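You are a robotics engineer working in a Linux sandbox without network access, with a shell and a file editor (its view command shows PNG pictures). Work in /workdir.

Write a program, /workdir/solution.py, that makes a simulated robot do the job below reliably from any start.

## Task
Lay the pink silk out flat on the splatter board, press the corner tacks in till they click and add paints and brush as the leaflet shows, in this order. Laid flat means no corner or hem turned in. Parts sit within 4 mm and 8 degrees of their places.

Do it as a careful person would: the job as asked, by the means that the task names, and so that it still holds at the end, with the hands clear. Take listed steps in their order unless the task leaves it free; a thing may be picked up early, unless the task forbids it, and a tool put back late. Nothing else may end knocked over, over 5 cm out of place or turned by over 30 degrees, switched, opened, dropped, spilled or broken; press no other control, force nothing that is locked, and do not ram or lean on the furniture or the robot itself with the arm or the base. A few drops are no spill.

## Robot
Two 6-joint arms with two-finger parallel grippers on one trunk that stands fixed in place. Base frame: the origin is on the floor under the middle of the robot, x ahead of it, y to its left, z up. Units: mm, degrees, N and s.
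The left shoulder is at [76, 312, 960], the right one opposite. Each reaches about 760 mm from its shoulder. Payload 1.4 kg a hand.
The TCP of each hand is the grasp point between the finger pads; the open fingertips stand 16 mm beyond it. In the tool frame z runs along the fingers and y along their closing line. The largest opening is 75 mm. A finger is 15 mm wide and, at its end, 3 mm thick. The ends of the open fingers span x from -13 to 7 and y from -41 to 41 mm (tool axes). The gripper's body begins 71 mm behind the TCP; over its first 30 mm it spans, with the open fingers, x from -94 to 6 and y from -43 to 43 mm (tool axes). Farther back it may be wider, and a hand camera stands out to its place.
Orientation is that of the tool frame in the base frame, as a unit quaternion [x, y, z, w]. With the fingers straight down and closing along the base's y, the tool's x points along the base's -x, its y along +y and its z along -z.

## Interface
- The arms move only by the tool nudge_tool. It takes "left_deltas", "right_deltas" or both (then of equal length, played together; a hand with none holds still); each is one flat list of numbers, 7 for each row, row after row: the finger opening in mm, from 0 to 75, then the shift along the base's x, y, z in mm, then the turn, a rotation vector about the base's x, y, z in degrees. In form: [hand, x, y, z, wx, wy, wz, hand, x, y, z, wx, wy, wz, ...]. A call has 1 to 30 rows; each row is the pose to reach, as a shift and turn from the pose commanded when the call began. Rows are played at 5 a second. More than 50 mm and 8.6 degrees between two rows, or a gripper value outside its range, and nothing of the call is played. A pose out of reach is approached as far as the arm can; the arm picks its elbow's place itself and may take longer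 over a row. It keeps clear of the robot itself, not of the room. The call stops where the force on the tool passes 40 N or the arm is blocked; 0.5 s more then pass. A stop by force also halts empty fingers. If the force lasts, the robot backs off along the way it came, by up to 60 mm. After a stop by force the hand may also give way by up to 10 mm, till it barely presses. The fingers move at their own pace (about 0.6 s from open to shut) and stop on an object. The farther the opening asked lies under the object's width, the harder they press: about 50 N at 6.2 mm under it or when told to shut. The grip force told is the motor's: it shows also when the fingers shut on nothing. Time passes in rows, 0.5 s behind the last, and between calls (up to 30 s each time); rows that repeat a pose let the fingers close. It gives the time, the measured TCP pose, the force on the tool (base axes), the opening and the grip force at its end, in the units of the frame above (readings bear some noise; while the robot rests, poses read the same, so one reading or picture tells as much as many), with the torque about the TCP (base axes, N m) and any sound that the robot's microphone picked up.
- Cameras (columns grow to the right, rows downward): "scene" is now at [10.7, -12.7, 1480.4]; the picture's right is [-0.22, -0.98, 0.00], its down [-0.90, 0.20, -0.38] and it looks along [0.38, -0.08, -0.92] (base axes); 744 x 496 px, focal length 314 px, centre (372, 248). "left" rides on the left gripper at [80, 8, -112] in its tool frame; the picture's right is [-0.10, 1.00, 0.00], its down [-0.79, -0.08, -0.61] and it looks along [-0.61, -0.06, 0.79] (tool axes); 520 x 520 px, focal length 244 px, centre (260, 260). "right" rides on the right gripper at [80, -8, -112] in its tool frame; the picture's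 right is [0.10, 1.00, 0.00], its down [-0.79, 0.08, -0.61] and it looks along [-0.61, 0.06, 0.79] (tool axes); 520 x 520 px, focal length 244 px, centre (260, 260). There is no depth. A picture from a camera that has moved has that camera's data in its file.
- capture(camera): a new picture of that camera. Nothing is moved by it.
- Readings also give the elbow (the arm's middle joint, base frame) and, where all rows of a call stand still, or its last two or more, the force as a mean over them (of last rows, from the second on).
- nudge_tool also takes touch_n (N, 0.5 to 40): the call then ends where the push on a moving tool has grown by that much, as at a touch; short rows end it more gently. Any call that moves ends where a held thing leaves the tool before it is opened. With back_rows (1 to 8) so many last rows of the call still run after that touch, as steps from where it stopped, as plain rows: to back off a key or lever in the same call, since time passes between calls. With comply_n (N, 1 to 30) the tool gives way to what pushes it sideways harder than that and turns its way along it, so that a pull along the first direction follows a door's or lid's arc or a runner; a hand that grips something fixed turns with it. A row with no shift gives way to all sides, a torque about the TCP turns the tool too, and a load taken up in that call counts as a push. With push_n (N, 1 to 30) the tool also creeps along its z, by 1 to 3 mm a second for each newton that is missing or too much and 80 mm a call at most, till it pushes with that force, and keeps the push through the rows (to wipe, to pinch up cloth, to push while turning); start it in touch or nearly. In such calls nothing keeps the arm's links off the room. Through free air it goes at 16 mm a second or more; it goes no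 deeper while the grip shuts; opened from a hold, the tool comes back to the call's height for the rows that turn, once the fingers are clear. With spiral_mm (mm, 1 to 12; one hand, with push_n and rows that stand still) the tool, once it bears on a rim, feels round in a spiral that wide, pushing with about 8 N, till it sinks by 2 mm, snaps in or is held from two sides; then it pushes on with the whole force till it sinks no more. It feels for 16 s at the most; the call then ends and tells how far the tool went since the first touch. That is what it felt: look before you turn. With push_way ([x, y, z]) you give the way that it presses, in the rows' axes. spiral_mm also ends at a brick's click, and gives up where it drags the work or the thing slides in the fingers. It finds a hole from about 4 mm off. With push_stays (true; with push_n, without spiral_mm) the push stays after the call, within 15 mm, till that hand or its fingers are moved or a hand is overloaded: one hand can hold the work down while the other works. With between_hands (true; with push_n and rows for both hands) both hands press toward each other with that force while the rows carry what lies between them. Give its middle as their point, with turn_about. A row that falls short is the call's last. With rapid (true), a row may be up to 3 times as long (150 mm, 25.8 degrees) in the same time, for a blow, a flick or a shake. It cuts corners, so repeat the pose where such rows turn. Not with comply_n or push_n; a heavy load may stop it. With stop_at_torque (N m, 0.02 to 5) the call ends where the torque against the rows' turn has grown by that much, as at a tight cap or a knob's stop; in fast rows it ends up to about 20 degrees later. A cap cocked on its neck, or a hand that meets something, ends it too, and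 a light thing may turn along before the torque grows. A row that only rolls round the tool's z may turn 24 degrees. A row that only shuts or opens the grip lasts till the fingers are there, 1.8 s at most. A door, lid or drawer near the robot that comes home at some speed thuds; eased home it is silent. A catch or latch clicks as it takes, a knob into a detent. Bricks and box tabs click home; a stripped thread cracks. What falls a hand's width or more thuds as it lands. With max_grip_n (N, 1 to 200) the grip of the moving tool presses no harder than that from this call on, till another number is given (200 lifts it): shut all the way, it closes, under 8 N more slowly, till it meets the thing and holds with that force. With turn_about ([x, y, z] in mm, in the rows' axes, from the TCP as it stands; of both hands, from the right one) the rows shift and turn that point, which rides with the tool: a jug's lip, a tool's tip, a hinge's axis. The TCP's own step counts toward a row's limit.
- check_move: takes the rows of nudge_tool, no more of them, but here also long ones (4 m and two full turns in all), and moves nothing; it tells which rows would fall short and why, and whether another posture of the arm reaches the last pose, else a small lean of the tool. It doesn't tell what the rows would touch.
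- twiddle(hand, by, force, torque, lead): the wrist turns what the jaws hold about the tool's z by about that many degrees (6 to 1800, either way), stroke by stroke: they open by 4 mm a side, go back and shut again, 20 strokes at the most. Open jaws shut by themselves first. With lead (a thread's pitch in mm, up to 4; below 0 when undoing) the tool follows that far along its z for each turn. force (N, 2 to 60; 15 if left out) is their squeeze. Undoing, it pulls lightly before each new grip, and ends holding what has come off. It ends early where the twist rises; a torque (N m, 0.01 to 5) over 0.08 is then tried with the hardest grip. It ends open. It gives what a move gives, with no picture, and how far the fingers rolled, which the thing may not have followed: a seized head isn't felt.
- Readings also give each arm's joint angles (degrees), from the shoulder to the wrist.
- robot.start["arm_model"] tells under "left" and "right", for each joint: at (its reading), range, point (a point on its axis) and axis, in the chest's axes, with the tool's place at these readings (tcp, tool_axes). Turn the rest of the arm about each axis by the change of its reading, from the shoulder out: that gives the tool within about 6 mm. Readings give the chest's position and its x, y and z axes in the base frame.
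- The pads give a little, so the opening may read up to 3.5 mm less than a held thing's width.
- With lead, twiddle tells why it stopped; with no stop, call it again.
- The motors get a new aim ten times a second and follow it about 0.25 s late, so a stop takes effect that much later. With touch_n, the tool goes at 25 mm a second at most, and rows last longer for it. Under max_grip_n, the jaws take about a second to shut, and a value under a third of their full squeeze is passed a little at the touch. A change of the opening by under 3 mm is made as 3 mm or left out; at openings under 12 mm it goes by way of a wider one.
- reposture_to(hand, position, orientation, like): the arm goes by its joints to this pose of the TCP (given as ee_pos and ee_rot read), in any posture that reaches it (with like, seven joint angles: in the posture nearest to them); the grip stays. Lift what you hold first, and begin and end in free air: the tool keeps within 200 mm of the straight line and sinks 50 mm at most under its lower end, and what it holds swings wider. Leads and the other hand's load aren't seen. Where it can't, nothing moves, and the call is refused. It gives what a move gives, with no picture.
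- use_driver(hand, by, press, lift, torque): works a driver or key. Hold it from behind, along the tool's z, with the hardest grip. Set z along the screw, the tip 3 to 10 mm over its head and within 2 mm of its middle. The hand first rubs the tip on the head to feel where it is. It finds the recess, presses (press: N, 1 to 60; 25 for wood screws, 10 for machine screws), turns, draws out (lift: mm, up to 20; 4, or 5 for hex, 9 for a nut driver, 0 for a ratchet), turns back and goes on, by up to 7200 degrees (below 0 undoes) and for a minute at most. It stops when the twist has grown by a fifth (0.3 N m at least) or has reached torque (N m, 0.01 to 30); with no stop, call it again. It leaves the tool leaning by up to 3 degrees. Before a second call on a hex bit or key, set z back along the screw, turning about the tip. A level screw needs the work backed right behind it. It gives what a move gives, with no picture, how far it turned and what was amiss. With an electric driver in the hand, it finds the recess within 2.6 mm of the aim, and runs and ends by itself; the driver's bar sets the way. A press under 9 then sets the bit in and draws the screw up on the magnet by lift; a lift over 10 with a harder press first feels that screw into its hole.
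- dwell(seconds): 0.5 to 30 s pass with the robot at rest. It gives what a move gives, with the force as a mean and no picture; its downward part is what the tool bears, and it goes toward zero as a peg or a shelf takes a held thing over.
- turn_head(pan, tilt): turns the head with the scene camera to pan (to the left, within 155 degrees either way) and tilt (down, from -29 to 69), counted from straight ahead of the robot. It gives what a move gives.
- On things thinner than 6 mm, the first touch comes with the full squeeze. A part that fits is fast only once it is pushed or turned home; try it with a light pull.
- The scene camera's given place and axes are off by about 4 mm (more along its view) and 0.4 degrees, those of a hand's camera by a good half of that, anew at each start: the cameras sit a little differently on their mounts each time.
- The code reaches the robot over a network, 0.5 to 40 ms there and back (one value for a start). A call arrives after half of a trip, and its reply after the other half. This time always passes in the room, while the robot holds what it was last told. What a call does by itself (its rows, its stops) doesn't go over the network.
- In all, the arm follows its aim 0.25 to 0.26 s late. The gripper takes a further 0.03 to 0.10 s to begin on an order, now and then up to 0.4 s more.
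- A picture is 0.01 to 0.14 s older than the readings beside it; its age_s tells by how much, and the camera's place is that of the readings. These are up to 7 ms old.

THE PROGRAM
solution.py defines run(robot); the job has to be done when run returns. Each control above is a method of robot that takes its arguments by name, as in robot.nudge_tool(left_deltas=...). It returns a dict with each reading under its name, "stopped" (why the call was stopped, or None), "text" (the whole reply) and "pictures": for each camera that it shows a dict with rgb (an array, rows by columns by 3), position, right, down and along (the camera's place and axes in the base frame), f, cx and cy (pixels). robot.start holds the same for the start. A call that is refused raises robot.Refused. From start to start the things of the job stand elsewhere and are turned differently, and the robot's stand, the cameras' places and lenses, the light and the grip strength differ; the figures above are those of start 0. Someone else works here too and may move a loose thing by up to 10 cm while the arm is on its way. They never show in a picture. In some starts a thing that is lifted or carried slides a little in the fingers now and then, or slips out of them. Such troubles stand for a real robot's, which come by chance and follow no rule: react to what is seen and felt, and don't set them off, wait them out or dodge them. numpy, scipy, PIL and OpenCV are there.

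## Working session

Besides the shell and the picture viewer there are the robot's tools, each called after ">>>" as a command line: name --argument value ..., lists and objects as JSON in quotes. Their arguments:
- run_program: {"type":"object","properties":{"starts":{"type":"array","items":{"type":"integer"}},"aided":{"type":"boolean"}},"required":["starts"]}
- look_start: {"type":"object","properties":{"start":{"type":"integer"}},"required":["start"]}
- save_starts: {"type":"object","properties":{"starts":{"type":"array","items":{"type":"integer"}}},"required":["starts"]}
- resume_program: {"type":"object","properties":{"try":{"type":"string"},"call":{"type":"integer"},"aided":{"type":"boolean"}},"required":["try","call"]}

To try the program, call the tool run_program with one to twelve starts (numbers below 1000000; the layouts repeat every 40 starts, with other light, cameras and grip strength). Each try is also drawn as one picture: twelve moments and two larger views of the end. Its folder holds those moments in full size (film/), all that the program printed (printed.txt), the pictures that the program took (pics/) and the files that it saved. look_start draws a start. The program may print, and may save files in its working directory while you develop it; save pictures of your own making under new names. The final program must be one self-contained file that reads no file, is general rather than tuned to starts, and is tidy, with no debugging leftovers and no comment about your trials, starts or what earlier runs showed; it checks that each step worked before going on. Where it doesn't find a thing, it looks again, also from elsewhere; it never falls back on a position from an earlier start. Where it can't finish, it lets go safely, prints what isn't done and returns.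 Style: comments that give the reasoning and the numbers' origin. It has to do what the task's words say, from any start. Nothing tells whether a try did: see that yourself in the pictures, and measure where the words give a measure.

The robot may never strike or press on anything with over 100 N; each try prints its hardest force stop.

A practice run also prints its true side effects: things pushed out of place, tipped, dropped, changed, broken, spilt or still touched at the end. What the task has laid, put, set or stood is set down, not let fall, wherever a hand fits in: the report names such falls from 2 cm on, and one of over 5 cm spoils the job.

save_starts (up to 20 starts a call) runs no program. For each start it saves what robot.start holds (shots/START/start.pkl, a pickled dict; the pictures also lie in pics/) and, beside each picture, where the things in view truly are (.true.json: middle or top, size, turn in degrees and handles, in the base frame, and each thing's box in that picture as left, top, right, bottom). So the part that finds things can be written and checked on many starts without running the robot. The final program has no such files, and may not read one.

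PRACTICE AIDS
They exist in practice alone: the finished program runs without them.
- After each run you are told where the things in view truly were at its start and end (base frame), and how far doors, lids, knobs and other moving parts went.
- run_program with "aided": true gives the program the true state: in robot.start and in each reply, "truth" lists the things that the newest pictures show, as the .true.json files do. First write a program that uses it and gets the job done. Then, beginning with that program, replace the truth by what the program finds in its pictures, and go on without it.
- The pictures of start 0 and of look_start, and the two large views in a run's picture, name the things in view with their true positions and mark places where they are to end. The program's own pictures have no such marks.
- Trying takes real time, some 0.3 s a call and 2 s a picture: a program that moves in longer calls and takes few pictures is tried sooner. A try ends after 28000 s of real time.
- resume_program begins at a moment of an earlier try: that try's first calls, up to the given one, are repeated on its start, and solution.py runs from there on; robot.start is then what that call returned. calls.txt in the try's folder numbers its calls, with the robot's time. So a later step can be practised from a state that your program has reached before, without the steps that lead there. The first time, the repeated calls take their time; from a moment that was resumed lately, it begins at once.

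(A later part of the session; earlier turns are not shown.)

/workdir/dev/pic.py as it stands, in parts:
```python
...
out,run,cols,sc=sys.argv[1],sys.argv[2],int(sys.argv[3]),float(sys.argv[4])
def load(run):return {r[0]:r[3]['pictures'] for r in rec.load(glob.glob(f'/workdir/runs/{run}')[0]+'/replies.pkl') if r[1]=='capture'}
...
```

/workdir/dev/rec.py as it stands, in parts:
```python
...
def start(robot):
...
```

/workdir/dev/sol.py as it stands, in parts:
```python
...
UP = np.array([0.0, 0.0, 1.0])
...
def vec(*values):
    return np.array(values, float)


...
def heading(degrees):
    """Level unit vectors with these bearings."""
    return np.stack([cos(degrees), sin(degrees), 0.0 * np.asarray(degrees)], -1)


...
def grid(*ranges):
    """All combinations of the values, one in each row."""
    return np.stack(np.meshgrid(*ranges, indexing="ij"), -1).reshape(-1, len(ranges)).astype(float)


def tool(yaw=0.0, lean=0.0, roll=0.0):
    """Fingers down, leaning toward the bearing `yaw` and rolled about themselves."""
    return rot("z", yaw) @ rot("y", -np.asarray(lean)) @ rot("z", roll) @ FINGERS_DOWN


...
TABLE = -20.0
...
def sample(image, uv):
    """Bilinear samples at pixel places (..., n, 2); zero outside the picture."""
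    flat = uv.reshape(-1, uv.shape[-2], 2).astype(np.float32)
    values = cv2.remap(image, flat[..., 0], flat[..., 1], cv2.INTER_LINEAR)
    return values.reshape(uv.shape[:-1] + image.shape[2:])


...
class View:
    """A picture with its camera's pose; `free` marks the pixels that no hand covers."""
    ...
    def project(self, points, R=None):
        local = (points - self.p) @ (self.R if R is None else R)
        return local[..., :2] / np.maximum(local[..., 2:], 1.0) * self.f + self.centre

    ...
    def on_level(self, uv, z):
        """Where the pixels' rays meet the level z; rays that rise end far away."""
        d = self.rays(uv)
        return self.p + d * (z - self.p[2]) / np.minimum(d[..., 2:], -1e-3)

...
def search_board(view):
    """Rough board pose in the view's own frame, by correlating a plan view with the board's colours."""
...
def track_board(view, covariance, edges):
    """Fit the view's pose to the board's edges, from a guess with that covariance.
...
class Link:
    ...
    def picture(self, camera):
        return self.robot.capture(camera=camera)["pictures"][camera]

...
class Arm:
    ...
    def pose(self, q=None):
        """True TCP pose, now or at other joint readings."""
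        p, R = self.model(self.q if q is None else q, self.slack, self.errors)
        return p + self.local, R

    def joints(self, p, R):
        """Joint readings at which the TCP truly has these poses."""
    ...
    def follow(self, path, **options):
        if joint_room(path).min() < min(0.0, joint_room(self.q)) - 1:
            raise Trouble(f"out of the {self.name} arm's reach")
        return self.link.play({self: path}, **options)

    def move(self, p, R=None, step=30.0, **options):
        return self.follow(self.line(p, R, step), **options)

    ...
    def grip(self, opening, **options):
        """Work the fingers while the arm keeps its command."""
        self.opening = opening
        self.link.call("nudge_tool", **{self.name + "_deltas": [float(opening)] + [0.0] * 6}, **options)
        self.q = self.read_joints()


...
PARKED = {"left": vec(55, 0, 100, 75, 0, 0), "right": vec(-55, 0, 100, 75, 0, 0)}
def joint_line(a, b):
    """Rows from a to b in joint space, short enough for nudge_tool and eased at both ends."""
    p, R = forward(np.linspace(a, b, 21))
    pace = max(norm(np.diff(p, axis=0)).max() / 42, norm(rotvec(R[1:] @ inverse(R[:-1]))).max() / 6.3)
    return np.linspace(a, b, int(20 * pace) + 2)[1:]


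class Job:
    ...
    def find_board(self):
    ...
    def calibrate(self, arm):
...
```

View /workdir/v/a.png

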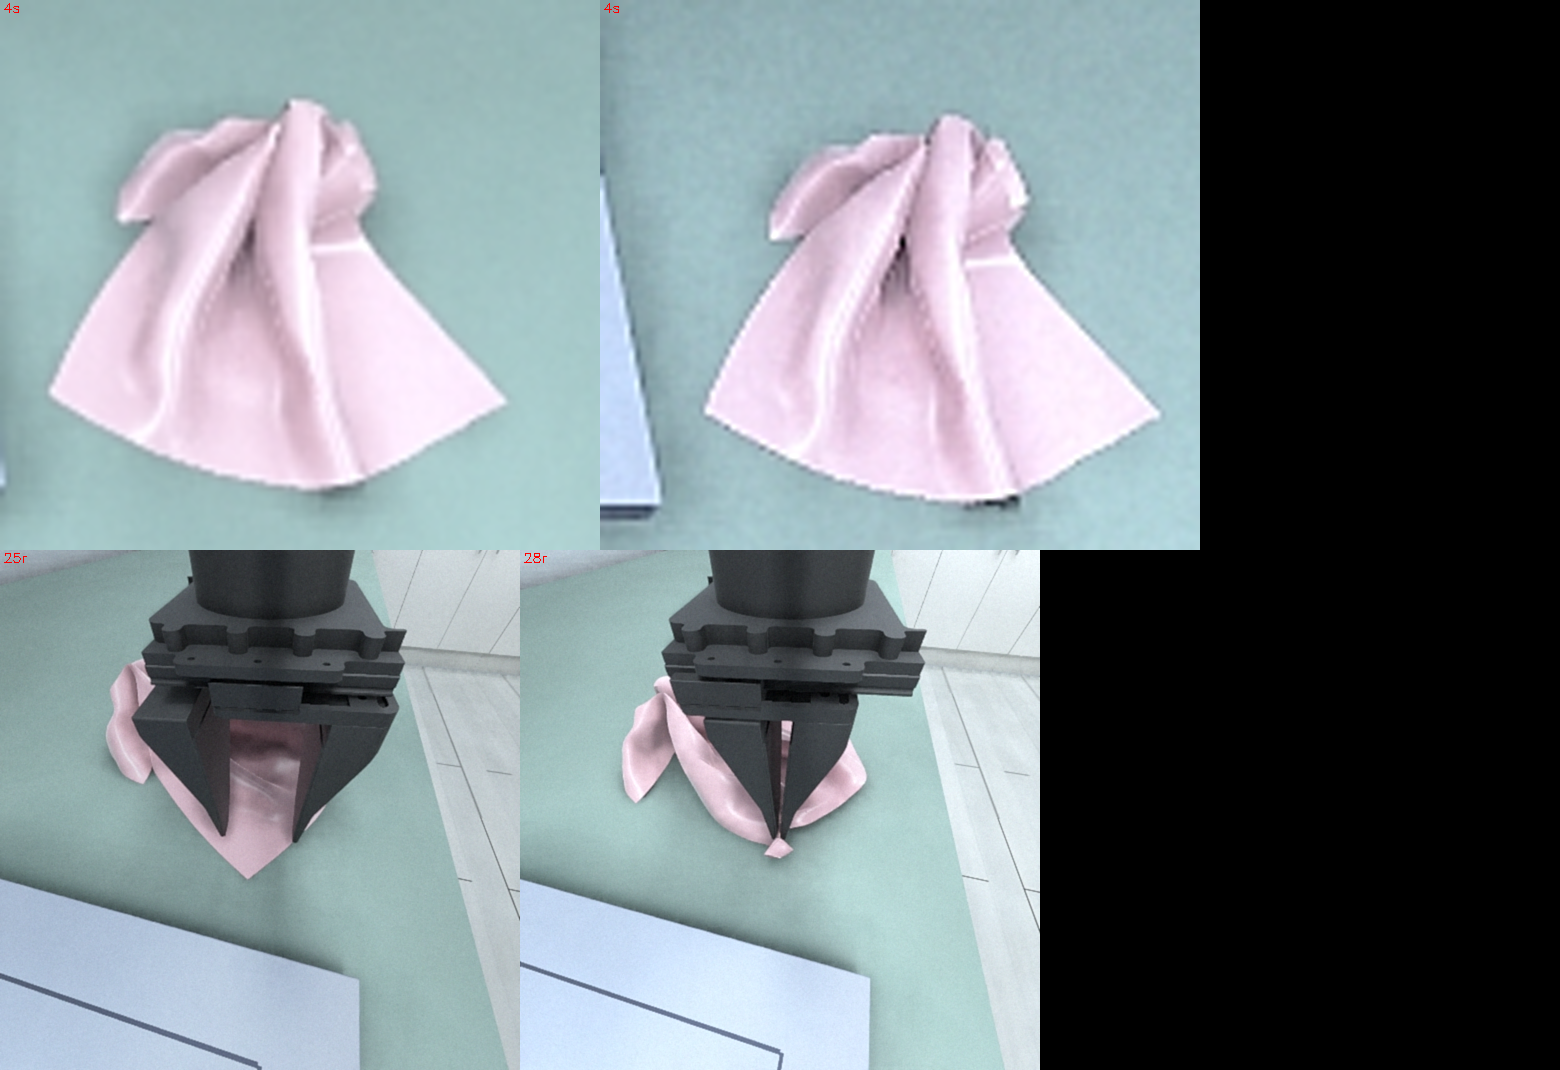

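```bash
cd /workdir
cat > dev/exp_carry.py <<'E'
import sys,os; sys.path.insert(0,'/workdir/dev')
import rec,sol
from sol import *
def run(robot):
    robot=rec.start(robot);log=sol.log;V=int(os.getcwd().split('start')[-1])//40%6
    silk=lambda:[t for t in robot.truth if t['name']=='pink silk'][0]
    B=np.array(silk()['centre'])+[37,301,3]
    j=Job(robot);j.find_board();a=j.right;j.calibrate(a)
    TIP=vec(3,0,16)
    def show(t):
        j.link.picture('scene');s=silk();log(t,a.width,(np.array(s['own_corners'])-B).astype(int).tolist(),s['lies_open'])
    def go(x,y,z,yaw=0,lean=0,step=20):
        R=tool(yaw,lean);a.move(vec(x,y,z)-R@TIP,R,step=step)
    x=[5,5,5,5,-25,-25][V];a.opening=75 if V<4 else 70
    a.follow(joint_line(a.q,a.joints(vec(x,-300,100),tool())))
    go(x,-300,TABLE+(6 if V<4 else 10));a.grip(0);show('held')
    if V==0:go(15,-300,35);go(30,-150,35);show('mid');go(40,0,35);go(90,0,10)
    if V==1:go(35,-280,35,40);go(20,-120,35,75);show('mid');go(20,-10,35,50);go(100,20,10,0)
    if V==2:go(-20,-300,200);go(-80,0,200);show('mid');go(-60,0,150);go(90,0,10)
    if V==3:go(-20,-300,200,0,50);go(-60,0,200,0,50);show('mid');go(-40,0,150,0,45);go(100,0,10)
    if V==4:go(-25,-300,80,0,-15);go(-10,0,80,0,-15);show('mid');go(60,0,12)
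    if V==5:go(-25,-300,150);go(-60,0,150);show('mid');go(-50,0,110);go(60,0,12)
    a.grip(75);a.move(a.pose()[0]+UP*70)
    a.follow(joint_line(a.q,PARKED[a.name]));show('end')
E
cp dev/exp_carry.py solution.py
```

```text
(no output)
```

>>> run_program --starts '[16,56,96,136,176,216]' --aided true

```text
start 16: the program crashed; ended at 41 s after 26 calls; force stops 0; side effects: silk square is still touched; picture: runs/012_start16/film.png
truly, at the start (base frame, mm): pink silk middle [363.0, -391.0, 757.0], its own corners [[389.0, -329.0, 740.0], [402.0, -459.0, 740.0], [293.0, -491.0, 740.0], [297.0, -278.0, 742.0]], 43% lying open; splatter board top [400.0, -90.0, 760.0], turned -90.0 degrees; red paint pot middle [450.0, 301.0, 760.0], turned -160.0 degrees; blue paint pot middle [387.0, 173.0, 760.0], turned 93.0 degrees; black paint pot middle [552.0, 200.0, 760.0], turned -17.0 degrees; yellow paint pot middle [268.0, 367.0, 760.0], turned 175.0 degrees; white splatter brush middle [444.0, 387.0, 754.0], turned -101.0 degrees; silk tack middle [249.0, 177.0, 759.0], turned -35.0 degrees; silk tack middle [447.0, 164.0, 757.0], turned -136.0 degrees; silk tack middle [207.0, 307.0, 759.0], turned -89.0 degrees; silk tack middle [540.0, 309.0, 759.0], turned -66.0 degrees; brush rest middle [438.0, 389.0, 747.0], turned -101.0 degrees; tack block middle [290.0, 255.0, 749.0], turned -90.0 degrees
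truly, at the end (base frame, mm): pink silk middle [465.0, -109.0, 774.0], its own corners [[516.0, -26.0, 760.0], [485.0, -143.0, 773.0], [482.0, -215.0, 760.0], [404.0, -154.0, 760.0]], 34% lying open; splatter board top [400.0, -90.0, 760.0], turned -90.0 degrees; red paint pot middle [450.0, 301.0, 760.0], turned -160.0 degrees; blue paint pot middle [387.0, 173.0, 760.0], turned 93.0 degrees; black paint pot middle [552.0, 200.0, 760.0], turned -17.0 degrees; yellow paint pot middle [268.0, 367.0, 760.0], turned 175.0 degrees; white splatter brush middle [444.0, 387.0, 754.0], turned -101.0 degrees; silk tack middle [249.0, 177.0, 759.0], turned -35.0 degrees; silk tack middle [447.0, 164.0, 757.0], turned -136.0 degrees; silk tack middle [207.0, 307.0, 759.0], turned -89.0 degrees; silk tack middle [540.0, 309.0, 759.0], turned -66.0 degrees; splatter board leaflet middle [753.0, -157.0, 873.0], turned -71.0 degrees; tack block middle [290.0, 255.0, 749.0], turned -90.0 degrees; brush rest middle [438.0, 389.0, 747.0], turned -101.0 degrees
Traceback (most recent call last):
  File "solution.py", line 23, in run
    a.grip(75);a.move(a.pose()[0]+UP*70)
               ~~~~~~^^^^^^^^^^^^^^^^^^^
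  File "/workdir/dev/sol.py", line 631, in move
    return self.follow(self.line(p, R, step), **options)
           ~~~~~~~~~~~^^^^^^^^^^^^^^^^^^^^^^^^^^^^^^^^^^
  File "/workdir/dev/sol.py", line 627, in follow
    raise Trouble(f"out of the {self.name} arm's reach")
sol.Trouble: out of the right arm's reach

start 56: the program crashed; ended at 39 s after 24 calls; force stops 0; side effects: silk square is still touched; picture: runs/012_start56/film.png
truly, at the start (base frame, mm): pink silk middle [363.0, -391.0, 757.0], its own corners [[389.0, -329.0, 740.0], [402.0, -458.0, 740.0], [293.0, -490.0, 740.0], [297.0, -278.0, 742.0]], 43% lying open; splatter board top [400.0, -90.0, 760.0], turned -90.0 degrees; red paint pot middle [449.0, 302.0, 760.0], turned -160.0 degrees; blue paint pot middle [387.0, 173.0, 760.0], turned 93.0 degrees; black paint pot middle [552.0, 200.0, 760.0], turned -17.0 degrees; yellow paint pot middle [267.0, 367.0, 760.0], turned 175.0 degrees; white splatter brush middle [444.0, 387.0, 754.0], turned -101.0 degrees; silk tack middle [249.0, 177.0, 759.0], turned -35.0 degrees; silk tack middle [447.0, 165.0, 757.0], turned -136.0 degrees; silk tack middle [207.0, 307.0, 759.0], turned -89.0 degrees; silk tack middle [540.0, 309.0, 759.0], turned -66.0 degrees; brush rest middle [438.0, 389.0, 747.0], turned -101.0 degrees; tack block middle [290.0, 255.0, 749.0], turned -90.0 degrees
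truly, at the end (base frame, mm): pink silk middle [411.0, -126.0, 795.0], its own corners [[405.0, -94.0, 779.0], [454.0, -125.0, 777.0], [497.0, -182.0, 760.0], [312.0, -131.0, 761.0]], 30% lying open; splatter board top [400.0, -90.0, 760.0], turned -90.0 degrees; red paint pot middle [449.0, 302.0, 760.0], turned -160.0 degrees; blue paint pot middle [387.0, 173.0, 760.0], turned 93.0 degrees; black paint pot middle [552.0, 200.0, 760.0], turned -17.0 degrees; yellow paint pot middle [267.0, 367.0, 760.0], turned 175.0 degrees; white splatter brush middle [444.0, 387.0, 754.0], turned -101.0 degrees; silk tack middle [249.0, 177.0, 759.0], turned -35.0 degrees; silk tack middle [447.0, 165.0, 757.0], turned -136.0 degrees; silk tack middle [207.0, 307.0, 759.0], turned -89.0 degrees; silk tack middle [540.0, 309.0, 759.0], turned -66.0 degrees; splatter board leaflet middle [753.0, -157.0, 873.0], turned -71.0 degrees; tack block middle [290.0, 255.0, 749.0], turned -90.0 degrees; brush rest middle [438.0, 389.0, 747.0], turned -101.0 degrees
Traceback (most recent call last):
  File "solution.py", line 18, in run
    if V==1:go(35,-280,35,40);go(20,-120,35,75);show('mid');go(20,-10,35,50);go(100,20,10,0)
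                                                                             ~~^^^^^^^^^^^^^
  File "solution.py", line 13, in go
    R=tool(yaw,lean);a.move(vec(x,y,z)-R@TIP,R,step=step)
                     ~~~~~~^^^^^^^^^^^^^^^^^^^^^^^^^^^^^^
  File "/workdir/dev/sol.py", line 631, in move
    return self.follow(self.line(p, R, step), **options)
           ~~~~~~~~~~~^^^^^^^^^^^^^^^^^^^^^^^^^^^^^^^^^^
  File "/workdir/dev/sol.py", line 627, in follow
    raise Trouble(f"out of the {self.name} arm's reach")
sol.Trouble: out of the right arm's reach

start 96: the program crashed; ended at 45 s after 26 calls; force stops 0; side effects: silk square is still touched; picture: runs/012_start96/film.png
truly, at the start (base frame, mm): pink silk middle [363.0, -391.0, 757.0], its own corners [[389.0, -329.0, 740.0], [402.0, -459.0, 740.0], [293.0, -491.0, 740.0], [297.0, -278.0, 742.0]], 43% lying open; splatter board top [400.0, -90.0, 760.0], turned -90.0 degrees; red paint pot middle [450.0, 301.0, 760.0], turned -160.0 degrees; blue paint pot middle [387.0, 173.0, 760.0], turned 93.0 degrees; black paint pot middle [552.0, 200.0, 760.0], turned -17.0 degrees; yellow paint pot middle [268.0, 367.0, 760.0], turned 175.0 degrees; white splatter brush middle [444.0, 387.0, 754.0], turned -101.0 degrees; silk tack middle [249.0, 177.0, 759.0], turned -35.0 degrees; silk tack middle [447.0, 164.0, 757.0], turned -136.0 degrees; silk tack middle [207.0, 307.0, 759.0], turned -89.0 degrees; silk tack middle [540.0, 309.0, 759.0], turned -66.0 degrees; brush rest middle [438.0, 389.0, 747.0], turned -101.0 degrees; tack block middle [290.0, 255.0, 749.0], turned -90.0 degrees
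truly, at the end (base frame, mm): pink silk middle [456.0, -102.0, 777.0], its own corners [[527.0, -27.0, 760.0], [517.0, -115.0, 760.0], [387.0, -176.0, 760.0], [362.0, -42.0, 762.0]], 30% lying open; splatter board top [400.0, -90.0, 760.0], turned -90.0 degrees; red paint pot middle [450.0, 301.0, 760.0], turned -160.0 degrees; blue paint pot middle [387.0, 173.0, 760.0], turned 93.0 degrees; black paint pot middle [552.0, 200.0, 760.0], turned -17.0 degrees; yellow paint pot middle [268.0, 367.0, 760.0], turned 175.0 degrees; white splatter brush middle [444.0, 387.0, 754.0], turned -101.0 degrees; silk tack middle [249.0, 177.0, 759.0], turned -35.0 degrees; silk tack middle [447.0, 164.0, 757.0], turned -136.0 degrees; silk tack middle [207.0, 307.0, 759.0], turned -89.0 degrees; silk tack middle [540.0, 309.0, 759.0], turned -66.0 degrees; splatter board leaflet middle [753.0, -157.0, 873.0], turned -71.0 degrees; tack block middle [290.0, 255.0, 749.0], turned -90.0 degrees; brush rest middle [438.0, 389.0, 747.0], turned -101.0 degrees
Traceback (most recent call last):
  File "solution.py", line 23, in run
    a.grip(75);a.move(a.pose()[0]+UP*70)
               ~~~~~~^^^^^^^^^^^^^^^^^^^
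  File "/workdir/dev/sol.py", line 631, in move
    return self.follow(self.line(p, R, step), **options)
           ~~~~~~~~~~~^^^^^^^^^^^^^^^^^^^^^^^^^^^^^^^^^^
  File "/workdir/dev/sol.py", line 627, in follow
    raise Trouble(f"out of the {self.name} arm's reach")
sol.Trouble: out of the right arm's reach

start 136: the program crashed; ended at 41 s after 24 calls; force stops 0; side effects: silk square is still touched; picture: runs/012_start136/film.png
truly, at the start (base frame, mm): pink silk middle [363.0, -391.0, 757.0], its own corners [[389.0, -329.0, 740.0], [402.0, -459.0, 740.0], [293.0, -491.0, 740.0], [297.0, -278.0, 742.0]], 43% lying open; splatter board top [400.0, -90.0, 760.0], turned -90.0 degrees; red paint pot middle [450.0, 301.0, 760.0], turned -160.0 degrees; blue paint pot middle [387.0, 173.0, 760.0], turned 93.0 degrees; black paint pot middle [552.0, 200.0, 760.0], turned -17.0 degrees; yellow paint pot middle [268.0, 367.0, 760.0], turned 175.0 degrees; white splatter brush middle [444.0, 387.0, 754.0], turned -101.0 degrees; silk tack middle [249.0, 177.0, 759.0], turned -35.0 degrees; silk tack middle [447.0, 164.0, 757.0], turned -136.0 degrees; silk tack middle [207.0, 307.0, 759.0], turned -89.0 degrees; silk tack middle [540.0, 309.0, 759.0], turned -66.0 degrees; tack block middle [290.0, 255.0, 749.0], turned -90.0 degrees; brush rest middle [438.0, 389.0, 747.0], turned -101.0 degrees
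truly, at the end (base frame, mm): pink silk middle [339.0, -99.0, 882.0], its own corners [[364.0, -55.0, 910.0], [364.0, -123.0, 884.0], [351.0, -193.0, 820.0], [348.0, -50.0, 786.0]], 15% lying open; splatter board top [400.0, -90.0, 760.0], turned -90.0 degrees; red paint pot middle [450.0, 301.0, 760.0], turned -160.0 degrees; blue paint pot middle [387.0, 173.0, 760.0], turned 93.0 degrees; black paint pot middle [552.0, 200.0, 760.0], turned -17.0 degrees; yellow paint pot middle [268.0, 367.0, 760.0], turned 175.0 degrees; white splatter brush middle [444.0, 387.0, 754.0], turned -101.0 degrees; silk tack middle [249.0, 177.0, 759.0], turned -35.0 degrees; silk tack middle [447.0, 164.0, 757.0], turned -136.0 degrees; silk tack middle [207.0, 307.0, 759.0], turned -89.0 degrees; silk tack middle [540.0, 309.0, 759.0], turned -66.0 degrees; tack block middle [290.0, 255.0, 749.0], turned -90.0 degrees; brush rest middle [438.0, 389.0, 747.0], turned -101.0 degrees; splatter board leaflet middle [753.0, -157.0, 873.0], turned -71.0 degrees
Traceback (most recent call last):
  File "solution.py", line 20, in run
    if V==3:go(-20,-300,200,0,50);go(-60,0,200,0,50);show('mid');go(-40,0,150,0,45);go(100,0,10)
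                                                                                    ~~^^^^^^^^^^
  File "solution.py", line 13, in go
    R=tool(yaw,lean);a.move(vec(x,y,z)-R@TIP,R,step=step)
                     ~~~~~~^^^^^^^^^^^^^^^^^^^^^^^^^^^^^^
  File "/workdir/dev/sol.py", line 631, in move
    return self.follow(self.line(p, R, step), **options)
           ~~~~~~~~~~~^^^^^^^^^^^^^^^^^^^^^^^^^^^^^^^^^^
  File "/workdir/dev/sol.py", line 627, in follow
    raise Trouble(f"out of the {self.name} arm's reach")
sol.Trouble: out of the right arm's reach

start 176: the program ran to its end; ended at 46 s after 28 calls; force stops 0; side effects: none; picture: runs/012_start176/film.png
truly, at the start (base frame, mm): pink silk middle [363.0, -391.0, 757.0], its own corners [[389.0, -329.0, 740.0], [402.0, -459.0, 740.0], [293.0, -491.0, 740.0], [297.0, -278.0, 742.0]], 43% lying open; splatter board top [400.0, -90.0, 760.0], turned -90.0 degrees; red paint pot middle [450.0, 301.0, 760.0], turned -160.0 degrees; blue paint pot middle [387.0, 173.0, 760.0], turned 93.0 degrees; black paint pot middle [552.0, 200.0, 760.0], turned -17.0 degrees; yellow paint pot middle [268.0, 367.0, 760.0], turned 175.0 degrees; white splatter brush middle [444.0, 387.0, 754.0], turned -101.0 degrees; silk tack middle [249.0, 177.0, 759.0], turned -35.0 degrees; silk tack middle [447.0, 164.0, 757.0], turned -136.0 degrees; silk tack middle [207.0, 307.0, 759.0], turned -89.0 degrees; silk tack middle [540.0, 309.0, 759.0], turned -66.0 degrees; tack block middle [290.0, 255.0, 749.0], turned -90.0 degrees; brush rest middle [438.0, 389.0, 747.0], turned -101.0 degrees
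truly, at the end (base frame, mm): pink silk middle [461.0, -101.0, 776.0], its own corners [[500.0, -32.0, 760.0], [535.0, -169.0, 786.0], [374.0, -190.0, 760.0], [383.0, -12.0, 762.0]], 36% lying open; splatter board top [400.0, -90.0, 760.0], turned -90.0 degrees; red paint pot middle [450.0, 301.0, 760.0], turned -160.0 degrees; blue paint pot middle [387.0, 173.0, 760.0], turned 93.0 degrees; black paint pot middle [552.0, 200.0, 760.0], turned -17.0 degrees; yellow paint pot middle [268.0, 367.0, 760.0], turned 175.0 degrees; white splatter brush middle [444.0, 387.0, 754.0], turned -101.0 degrees; silk tack middle [249.0, 177.0, 759.0], turned -35.0 degrees; silk tack middle [447.0, 164.0, 757.0], turned -136.0 degrees; silk tack middle [207.0, 307.0, 759.0], turned -89.0 degrees; silk tack middle [540.0, 309.0, 759.0], turned -66.0 degrees; tack block middle [290.0, 255.0, 749.0], turned -90.0 degrees; brush rest middle [438.0, 389.0, 747.0], turned -101.0 degrees

start 216: the program ran to its end; ended at 49 s after 29 calls; force stops 0; side effects: none; picture: runs/012_start216/film.png
truly, at the start (base frame, mm): pink silk middle [363.0, -391.0, 757.0], its own corners [[389.0, -329.0, 740.0], [402.0, -459.0, 740.0], [293.0, -491.0, 740.0], [297.0, -278.0, 742.0]], 43% lying open; splatter board top [400.0, -90.0, 760.0], turned -90.0 degrees; red paint pot middle [450.0, 301.0, 760.0], turned -160.0 degrees; blue paint pot middle [387.0, 173.0, 760.0], turned 93.0 degrees; black paint pot middle [552.0, 200.0, 760.0], turned -17.0 degrees; yellow paint pot middle [268.0, 367.0, 760.0], turned 175.0 degrees; white splatter brush middle [444.0, 387.0, 754.0], turned -101.0 degrees; silk tack middle [249.0, 177.0, 759.0], turned -35.0 degrees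; silk tack middle [447.0, 164.0, 757.0], turned -136.0 degrees; silk tack middle [207.0, 307.0, 759.0], turned -89.0 degrees; silk tack middle [540.0, 309.0, 759.0], turned -66.0 degrees; tack block middle [290.0, 255.0, 749.0], turned -90.0 degrees; brush rest middle [438.0, 389.0, 747.0], turned -101.0 degrees
truly, at the end (base frame, mm): pink silk middle [464.0, -101.0, 776.0], its own corners [[493.0, -36.0, 760.0], [523.0, -164.0, 792.0], [396.0, -119.0, 763.0], [372.0, -22.0, 762.0]], 36% lying open; splatter board top [400.0, -90.0, 760.0], turned -90.0 degrees; red paint pot middle [450.0, 301.0, 760.0], turned -160.0 degrees; blue paint pot middle [387.0, 173.0, 760.0], turned 93.0 degrees; black paint pot middle [552.0, 200.0, 760.0], turned -17.0 degrees; yellow paint pot middle [268.0, 367.0, 760.0], turned 175.0 degrees; white splatter brush middle [444.0, 387.0, 754.0], turned -101.0 degrees; silk tack middle [249.0, 177.0, 759.0], turned -35.0 degrees; silk tack middle [447.0, 164.0, 757.0], turned -136.0 degrees; silk tack middle [207.0, 307.0, 759.0], turned -89.0 degrees; silk tack middle [540.0, 309.0, 759.0], turned -66.0 degrees; tack block middle [290.0, 255.0, 749.0], turned -90.0 degrees; brush rest middle [438.0, 389.0, 747.0], turned -101.0 degrees
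```

```bash
cd /workdir; dev/o 012 160; dev/pic.py a 012_start176 4 0.7 only=scene 17-40 run=012_start216 17-40 run=012_start96 17-40 run=012_start136 17-40 run=012_start16 17-40
```

```text
== 012_start136
[20 33s] held 5.0 [[6, -265, -11], [-14, -329, -5], [-98, -404, -20], [-89, -192, -18]] 0.37
[23 40s] mid 5.0 [[-57, 35, 200], [-55, -33, 174], [-83, -102, 108], [-68, 39, 73]] 0.14
== 012_start16
[20 33s] held 5.0 [[-4, -271, -20], [1, -332, 8], [-89, -404, -20], [-93, -193, -18]] 0.36
[23 36s] mid 5.0 [[27, -122, 22], [14, -186, 31], [53, -241, -18], [-73, -155, -19]] 0.21
== 012_start176
[20 33s] held 2.6 [[18, -232, -19], [33, -367, 5], [-78, -406, -20], [-81, -205, -18]] 0.38
[23 38s] mid 2.6 [[27, 58, 54], [82, -51, 62], [-26, -93, 0], [-29, 44, 11]] 0.26
[28 46s] end 74.6 [[100, 58, 0], [135, -79, 26], [-26, -100, 0], [-17, 78, 2]] 0.36
== 012_start216
[20 33s] held 2.7 [[5, -233, -12], [37, -355, 11], [-70, -408, -20], [-88, -209, -19]] 0.38
[23 39s] mid 2.7 [[-28, 44, 130], [14, -53, 166], [-89, -41, 49], [-84, 48, 78]] 0.23
[29 48s] end 75.0 [[93, 54, 0], [123, -74, 32], [-4, -29, 3], [-28, 68, 2]] 0.36
== 012_start56
[20 33s] held 7.0 [[-8, -274, -20], [-12, -340, -10], [-86, -402, -20], [-86, -195, -19]] 0.35
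[23 37s] mid 6.7 [[1, -119, 17], [58, -125, 13], [110, -168, -20], [-75, -178, -19]] 0.28
== 012_start96
[20 34s] held 6.1 [[-17, -274, -20], [-15, -343, -12], [-100, -403, -20], [-90, -193, -19]] 0.36
[23 40s] mid 5.8 [[-96, 24, 193], [-51, -12, 157], [-58, -39, 87], [-119, 46, 106]] 0.17
```

View /workdir/v/a.png

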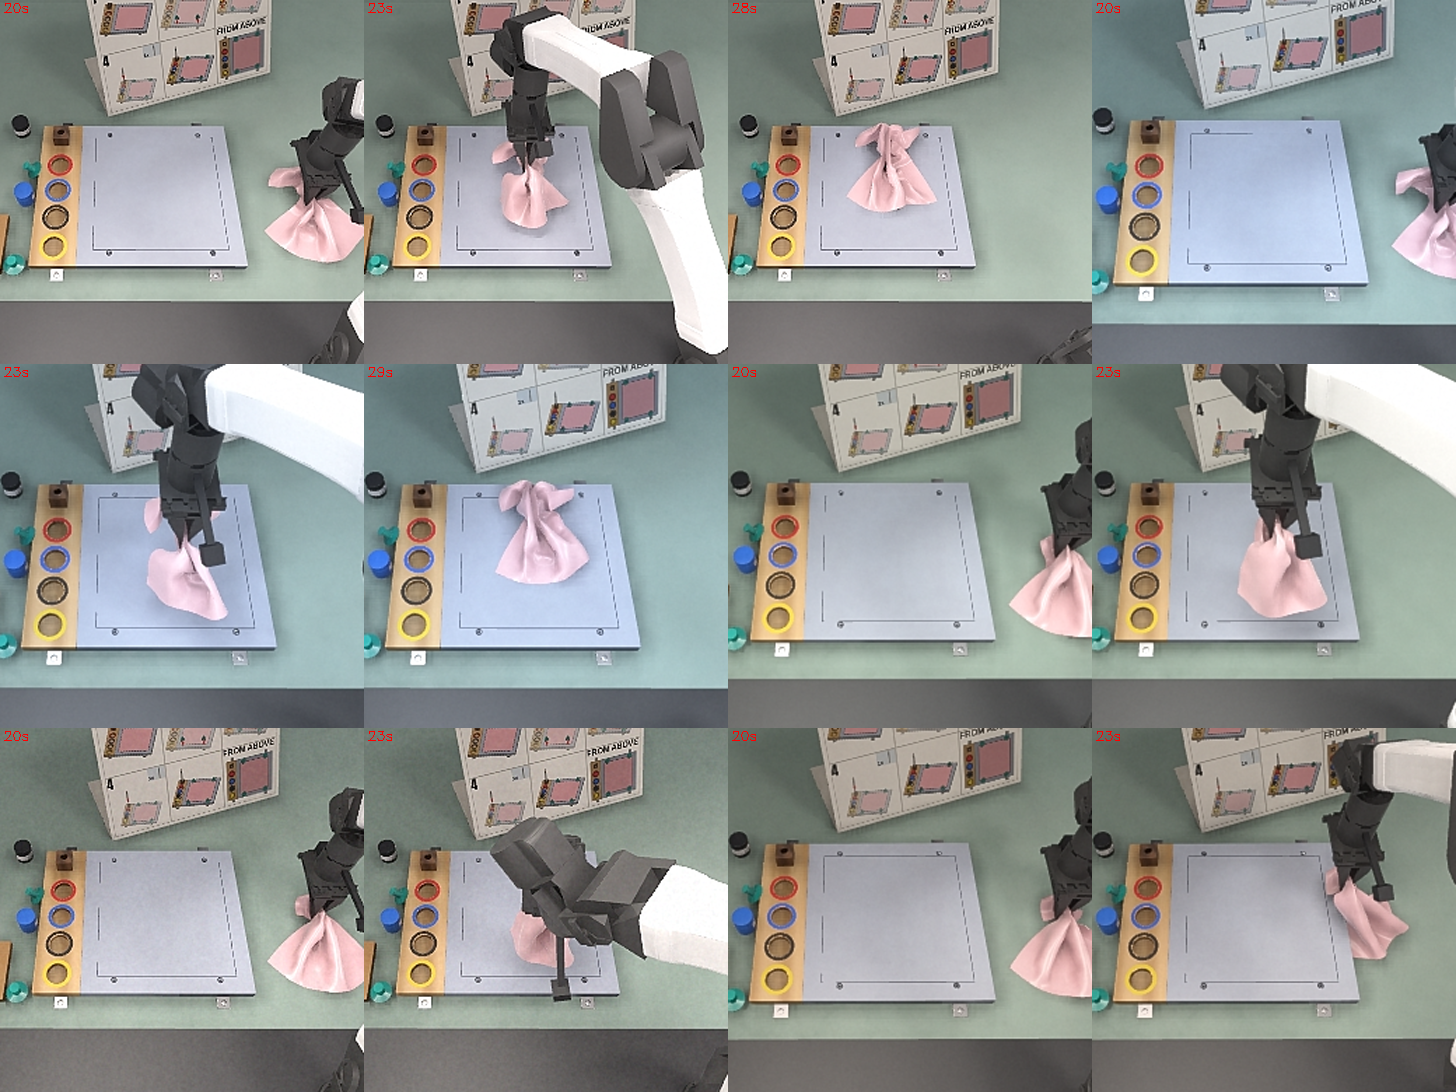

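```bash
cd /workdir && python3 - <<'E'
import cv2,numpy as np
rows=[]
for s in range(40):
    for c in('left','right','scene'):
        im=cv2.imread(f'shots/{s}/pics/000_{c}.png');rows.append(((im.min(2)>248).mean(),im.mean(),s,c,im))
for c in('left','right','scene'):print(c,sorted(int(r[1]) for r in rows if r[3]==c))
rows.sort(key=lambda r:-r[0]);print([(round(r[0],2),r[2],r[3]) for r in rows[:14]])
R=[r for r in rows if r[3]=='right'];R=R[:14]+sorted(R,key=lambda r:r[1])[:4]
ims=[cv2.putText(cv2.resize(r[4][::-1,::-1],(260,260),interpolation=cv2.INTER_AREA),str(r[2]),(3,14),0,.5,(0,0,255)) for r in R]
cv2.imwrite('v/a.png',np.vstack([np.hstack(ims[k:k+6]) for k in(0,6,12)]))
E
```

```text
left [117, 121, 124, 127, 127, 131, 135, 135, 135, 136, 136, 137, 139, 139, 140, 140, 141, 142, 143, 143, 144, 145, 146, 148, 149, 149, 149, 149, 150, 150, 151, 153, 157, 162, 164, 165, 165, 172, 181, 194]
right [124, 125, 126, 127, 127, 127, 128, 129, 130, 133, 134, 136, 138, 138, 142, 142, 142, 145, 145, 145, 145, 147, 148, 149, 150, 151, 152, 153, 153, 153, 154, 154, 158, 161, 162, 162, 163, 165, 166, 169]
scene [121, 130, 135, 137, 138, 140, 141, 142, 142, 142, 142, 143, 143, 143, 143, 145, 145, 146, 146, 147, 147, 148, 149, 149, 150, 150, 151, 151, 151, 152, 153, 154, 154, 154, 155, 155, 158, 159, 160, 221]
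[(np.float64(0.54), 27, 'scene'), (np.float64(0.27), 30, 'left'), (np.float64(0.14), 33, 'left'), (np.float64(0.06), 17, 'scene'), (np.float64(0.05), 7, 'scene'), (np.float64(0.05), 11, 'scene'), (np.float64(0.05), 28, 'scene'), (np.float64(0.05), 26, 'scene'), (np.float64(0.05), 25, 'scene'), (np.float64(0.05), 35, 'scene'), (np.float64(0.05), 20, 'scene'), (np.float64(0.04), 24, 'scene'), (np.float64(0.04), 34, 'scene'), (np.float64(0.04), 39, 'scene')]
```

View /workdir/v/a.png

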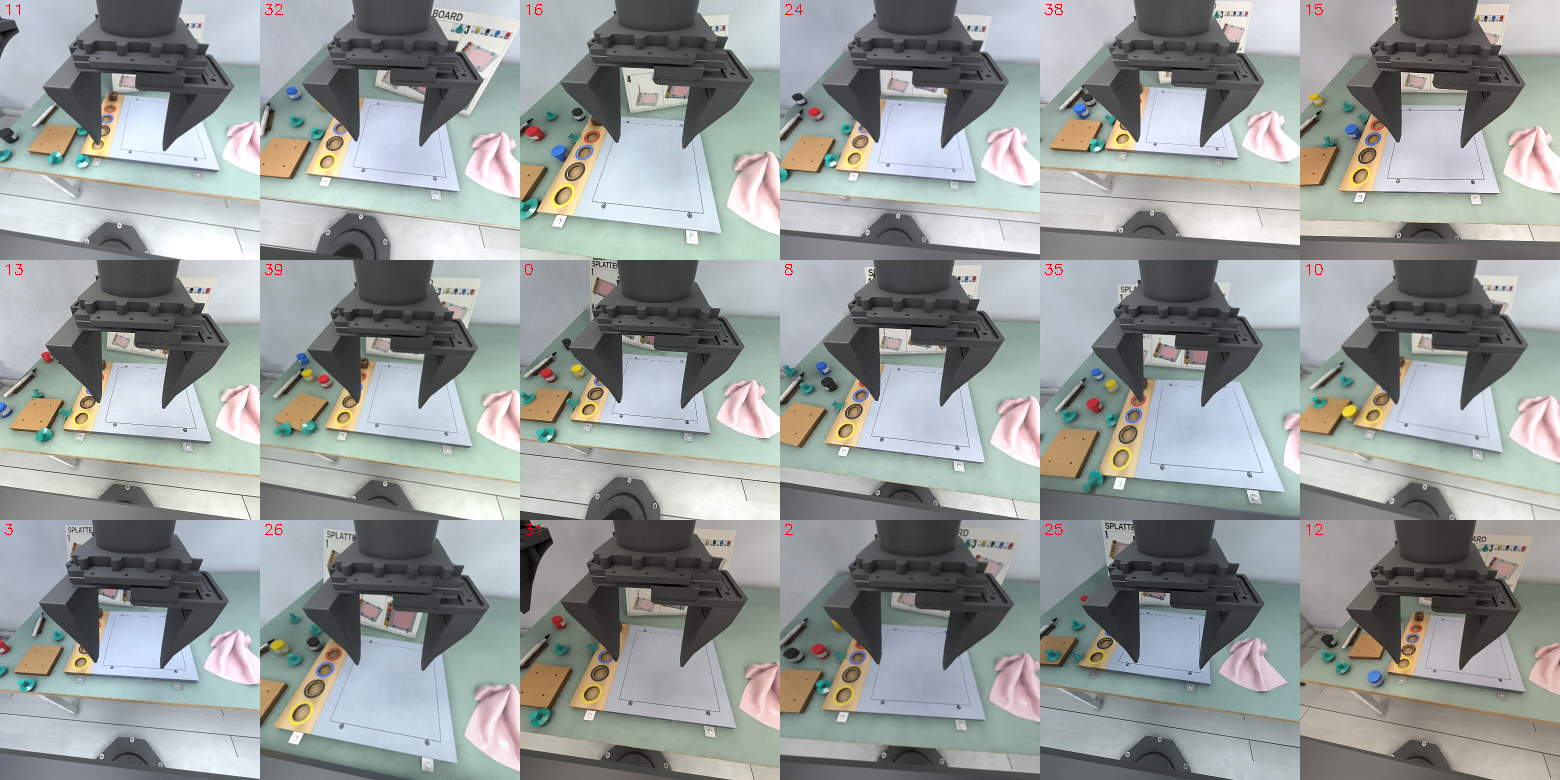

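```bash
cd /workdir
python3 - <<'E'
import sys,json,pickle,numpy as np;sys.path.insert(0,'dev');from sol import *
np.set_printoptions(precision=0,suppress=True,linewidth=200)
s=pickle.load(open('shots/0/start.pkl','rb'));v=View(s['pictures']['scene'])
for z in(880,900,920,940):print(z,v.on_level(np.array([[122,347],[575,266],[608,377],[522,315],[190,388.]]),z)[:,:2].tolist().__repr__()[:0],v.on_level(np.array([[122,347],[575,266],[608,377],[518,318],[190,390.]]),z)[:,:2].round().tolist())
L={}
for k in range(40):
    T={}
    for c in('scene','left','right'):
        for t in json.load(open(f'shots/{k}/pics/000_{c}.true.json'))['things']:T[(t['name'],tuple(t.get('centre',t.get('top'))))]=t
    T=list(T.values());b=[x for x in T if x['name']=='splatter board'];sk=[x for x in T if x['name']=='pink silk']
    B=np.array(b[0]['top'] if b else np.array(sk[0]['centre'])+[37,301,3]);L[k]=(B,T)
    l=[x for x in T if 'leaflet' in x['name']]
    if l:
        c=l[0]['centre']-B;d=heading(l[0]['yaw'])*l[0]['size'][0]/2;print(k,c[:2],(c+d)[:2],(c-d)[:2],l[0]['size'] if k<4 else '',l[0]['tilt'],end=' | ')
pickle.dump(L,open('dev/layouts.pkl','wb'))
print();print([(k,len([t for t in L[k][1] if t['name']=='silk tack']),len([t for t in L[k][1] if 'pot' in t['name']]),len([t for t in L[k][1] if 'brush' in t['name']])) for k in L if len(L[k][1])<13])
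print(set(t['name'] for k in L for t in L[k][1]))
print(s['arm_model']['left'])
E
```

```text
880  [[163.0, 421.0], [125.0, -460.0], [-79.0, -421.0], [53.0, -306.0], [62.0, 300.0]]
900  [[158.0, 406.0], [121.0, -445.0], [-76.0, -407.0], [51.0, -297.0], [60.0, 289.0]]
920  [[152.0, 392.0], [117.0, -430.0], [-73.0, -393.0], [50.0, -287.0], [59.0, 279.0]]
940  [[147.0, 377.0], [114.0, -415.0], [-70.0, -380.0], [49.0, -277.0], [57.0, 268.0]]
26 [326. 126.] [286. -80.] [366. 332.]  0 | 37 [300. -82.] [ 307. -292.] [293. 128.]  0 | 
[(10, 3, 4, 2), (12, 4, 4, 2), (23, 4, 4, 1)]
{'splatter board leaflet', 'pink silk', 'silk tack', 'brush rest', 'yellow paint pot', 'blue paint pot', 'white splatter brush', 'splatter board', 'black paint pot', 'tack block', 'red paint pot'}
{'at': [-37.67, 4.33, 0.0, 101.23, 73.97, 90.15, -37.57], 'range': [[-148.0, 173.0], [-88.0, 118.0], [0.0, 0.0], [2.0, 175.0], [-88.0, 88.0], [2.0, 178.0], [-118.0, 118.0]], 'point': [[60.0, 300.0, -40.9], [75.8, 312.2, 0.0], [75.8, 312.2, 0.0], [91.6, 324.4, 263.2], [291.2, 478.4, 255.3], [322.9, 503.0, 181.6], [291.8, 479.1, 146.0]], 'axis': [[0.0, 0.0, -1.0], [-0.6111, 0.7916, 0.0], [0.0, 0.0, 0.0], [-0.6111, 0.7916, 0.0], [-0.6111, 0.7916, 0.0], [0.7915, 0.6111, 0.0082], [-0.0049, -0.007, 1.0]], 'slides': [False, False, False, False, False, False, False], 'tcp': [248.5, 479.9, 14.8], 'tool_axes': [[-1.0, -0.0016, -0.0049], [-0.0017, 1.0, 0.007], [0.0049, 0.007, -1.0]]}
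```

```bash
cd /workdir && python3 - <<'E'
import sys,json,pickle,numpy as np;sys.path.insert(0,'dev');from sol import *
ims=[];SV={}
for k in range(40):
    s=pickle.load(open(f'shots/{k}/start.pkl','rb'));v=View(s['pictures']['scene']);p,R=v.p,v.R
    o,ax=search_board(v);v.p,v.R=ax.T@(p-o),ax.T@R
    ok=track_board(v,np.diag([40,40,30,.3,.3,4.])**2,BOARD_EDGES);SV[k]=(v.p,v.R,bool(ok))
    xs,ys=np.arange(420,-240,-4.),np.arange(600,-300,-4.)
    im=sample(v.rgb,v.project(grid(xs,ys,[TABLE]).reshape(len(xs),len(ys),3)))[...,::-1].copy()
    cv2.putText(im,f'{k}{"" if ok else "!"}',(3,14),0,.5,(0,0,255));ims.append(im)
pickle.dump(SV,open('dev/scene_poses.pkl','wb'))
cv2.imwrite('v/a.png',np.vstack([np.hstack(ims[k:k+8]) for k in range(0,40,8)]))
E
```

```text
(no output)
```

View /workdir/v/a.png

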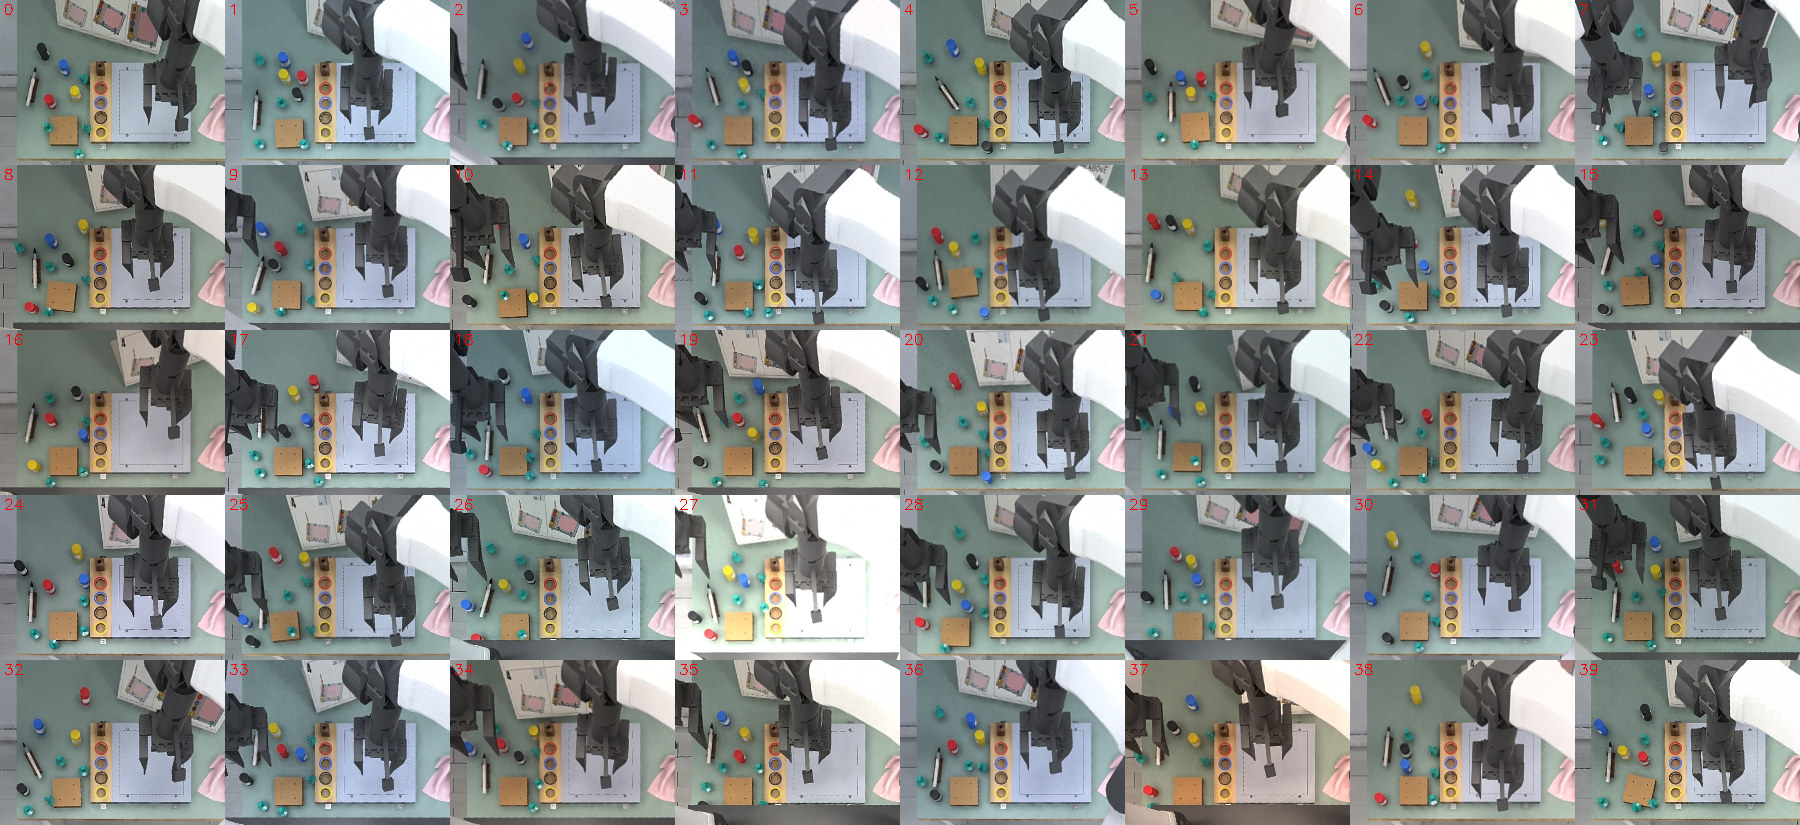

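```bash
cd /workdir
python3 - <<'E'
import sys,json,pickle,numpy as np,cv2
ims=[]
for r in(22,27):
    L=pickle.load(open(f'runs/006_start{r}/log.pkl','rb'))
    for i,e in enumerate(L):
        if e['cam']=='scene':continue
        im=cv2.resize(np.asarray(e['pic']['rgb'])[::-1,::-1,::-1],(170,170),interpolation=cv2.INTER_AREA);cv2.putText(im,f'{r}:{i}{e["cam"][0]}',(3,14),0,.5,(0,0,255));ims.append(im)
print(len(ims),L[3].keys())
while len(ims)%9:ims.append(ims[0]*0)
cv2.imwrite('v/a.png',np.vstack([np.hstack(ims[k:k+9]) for k in range(0,len(ims),9)]))
E
```

```text
60 dict_keys(['cam', 'pic', 'tag', 'r', 'cmd'])
```

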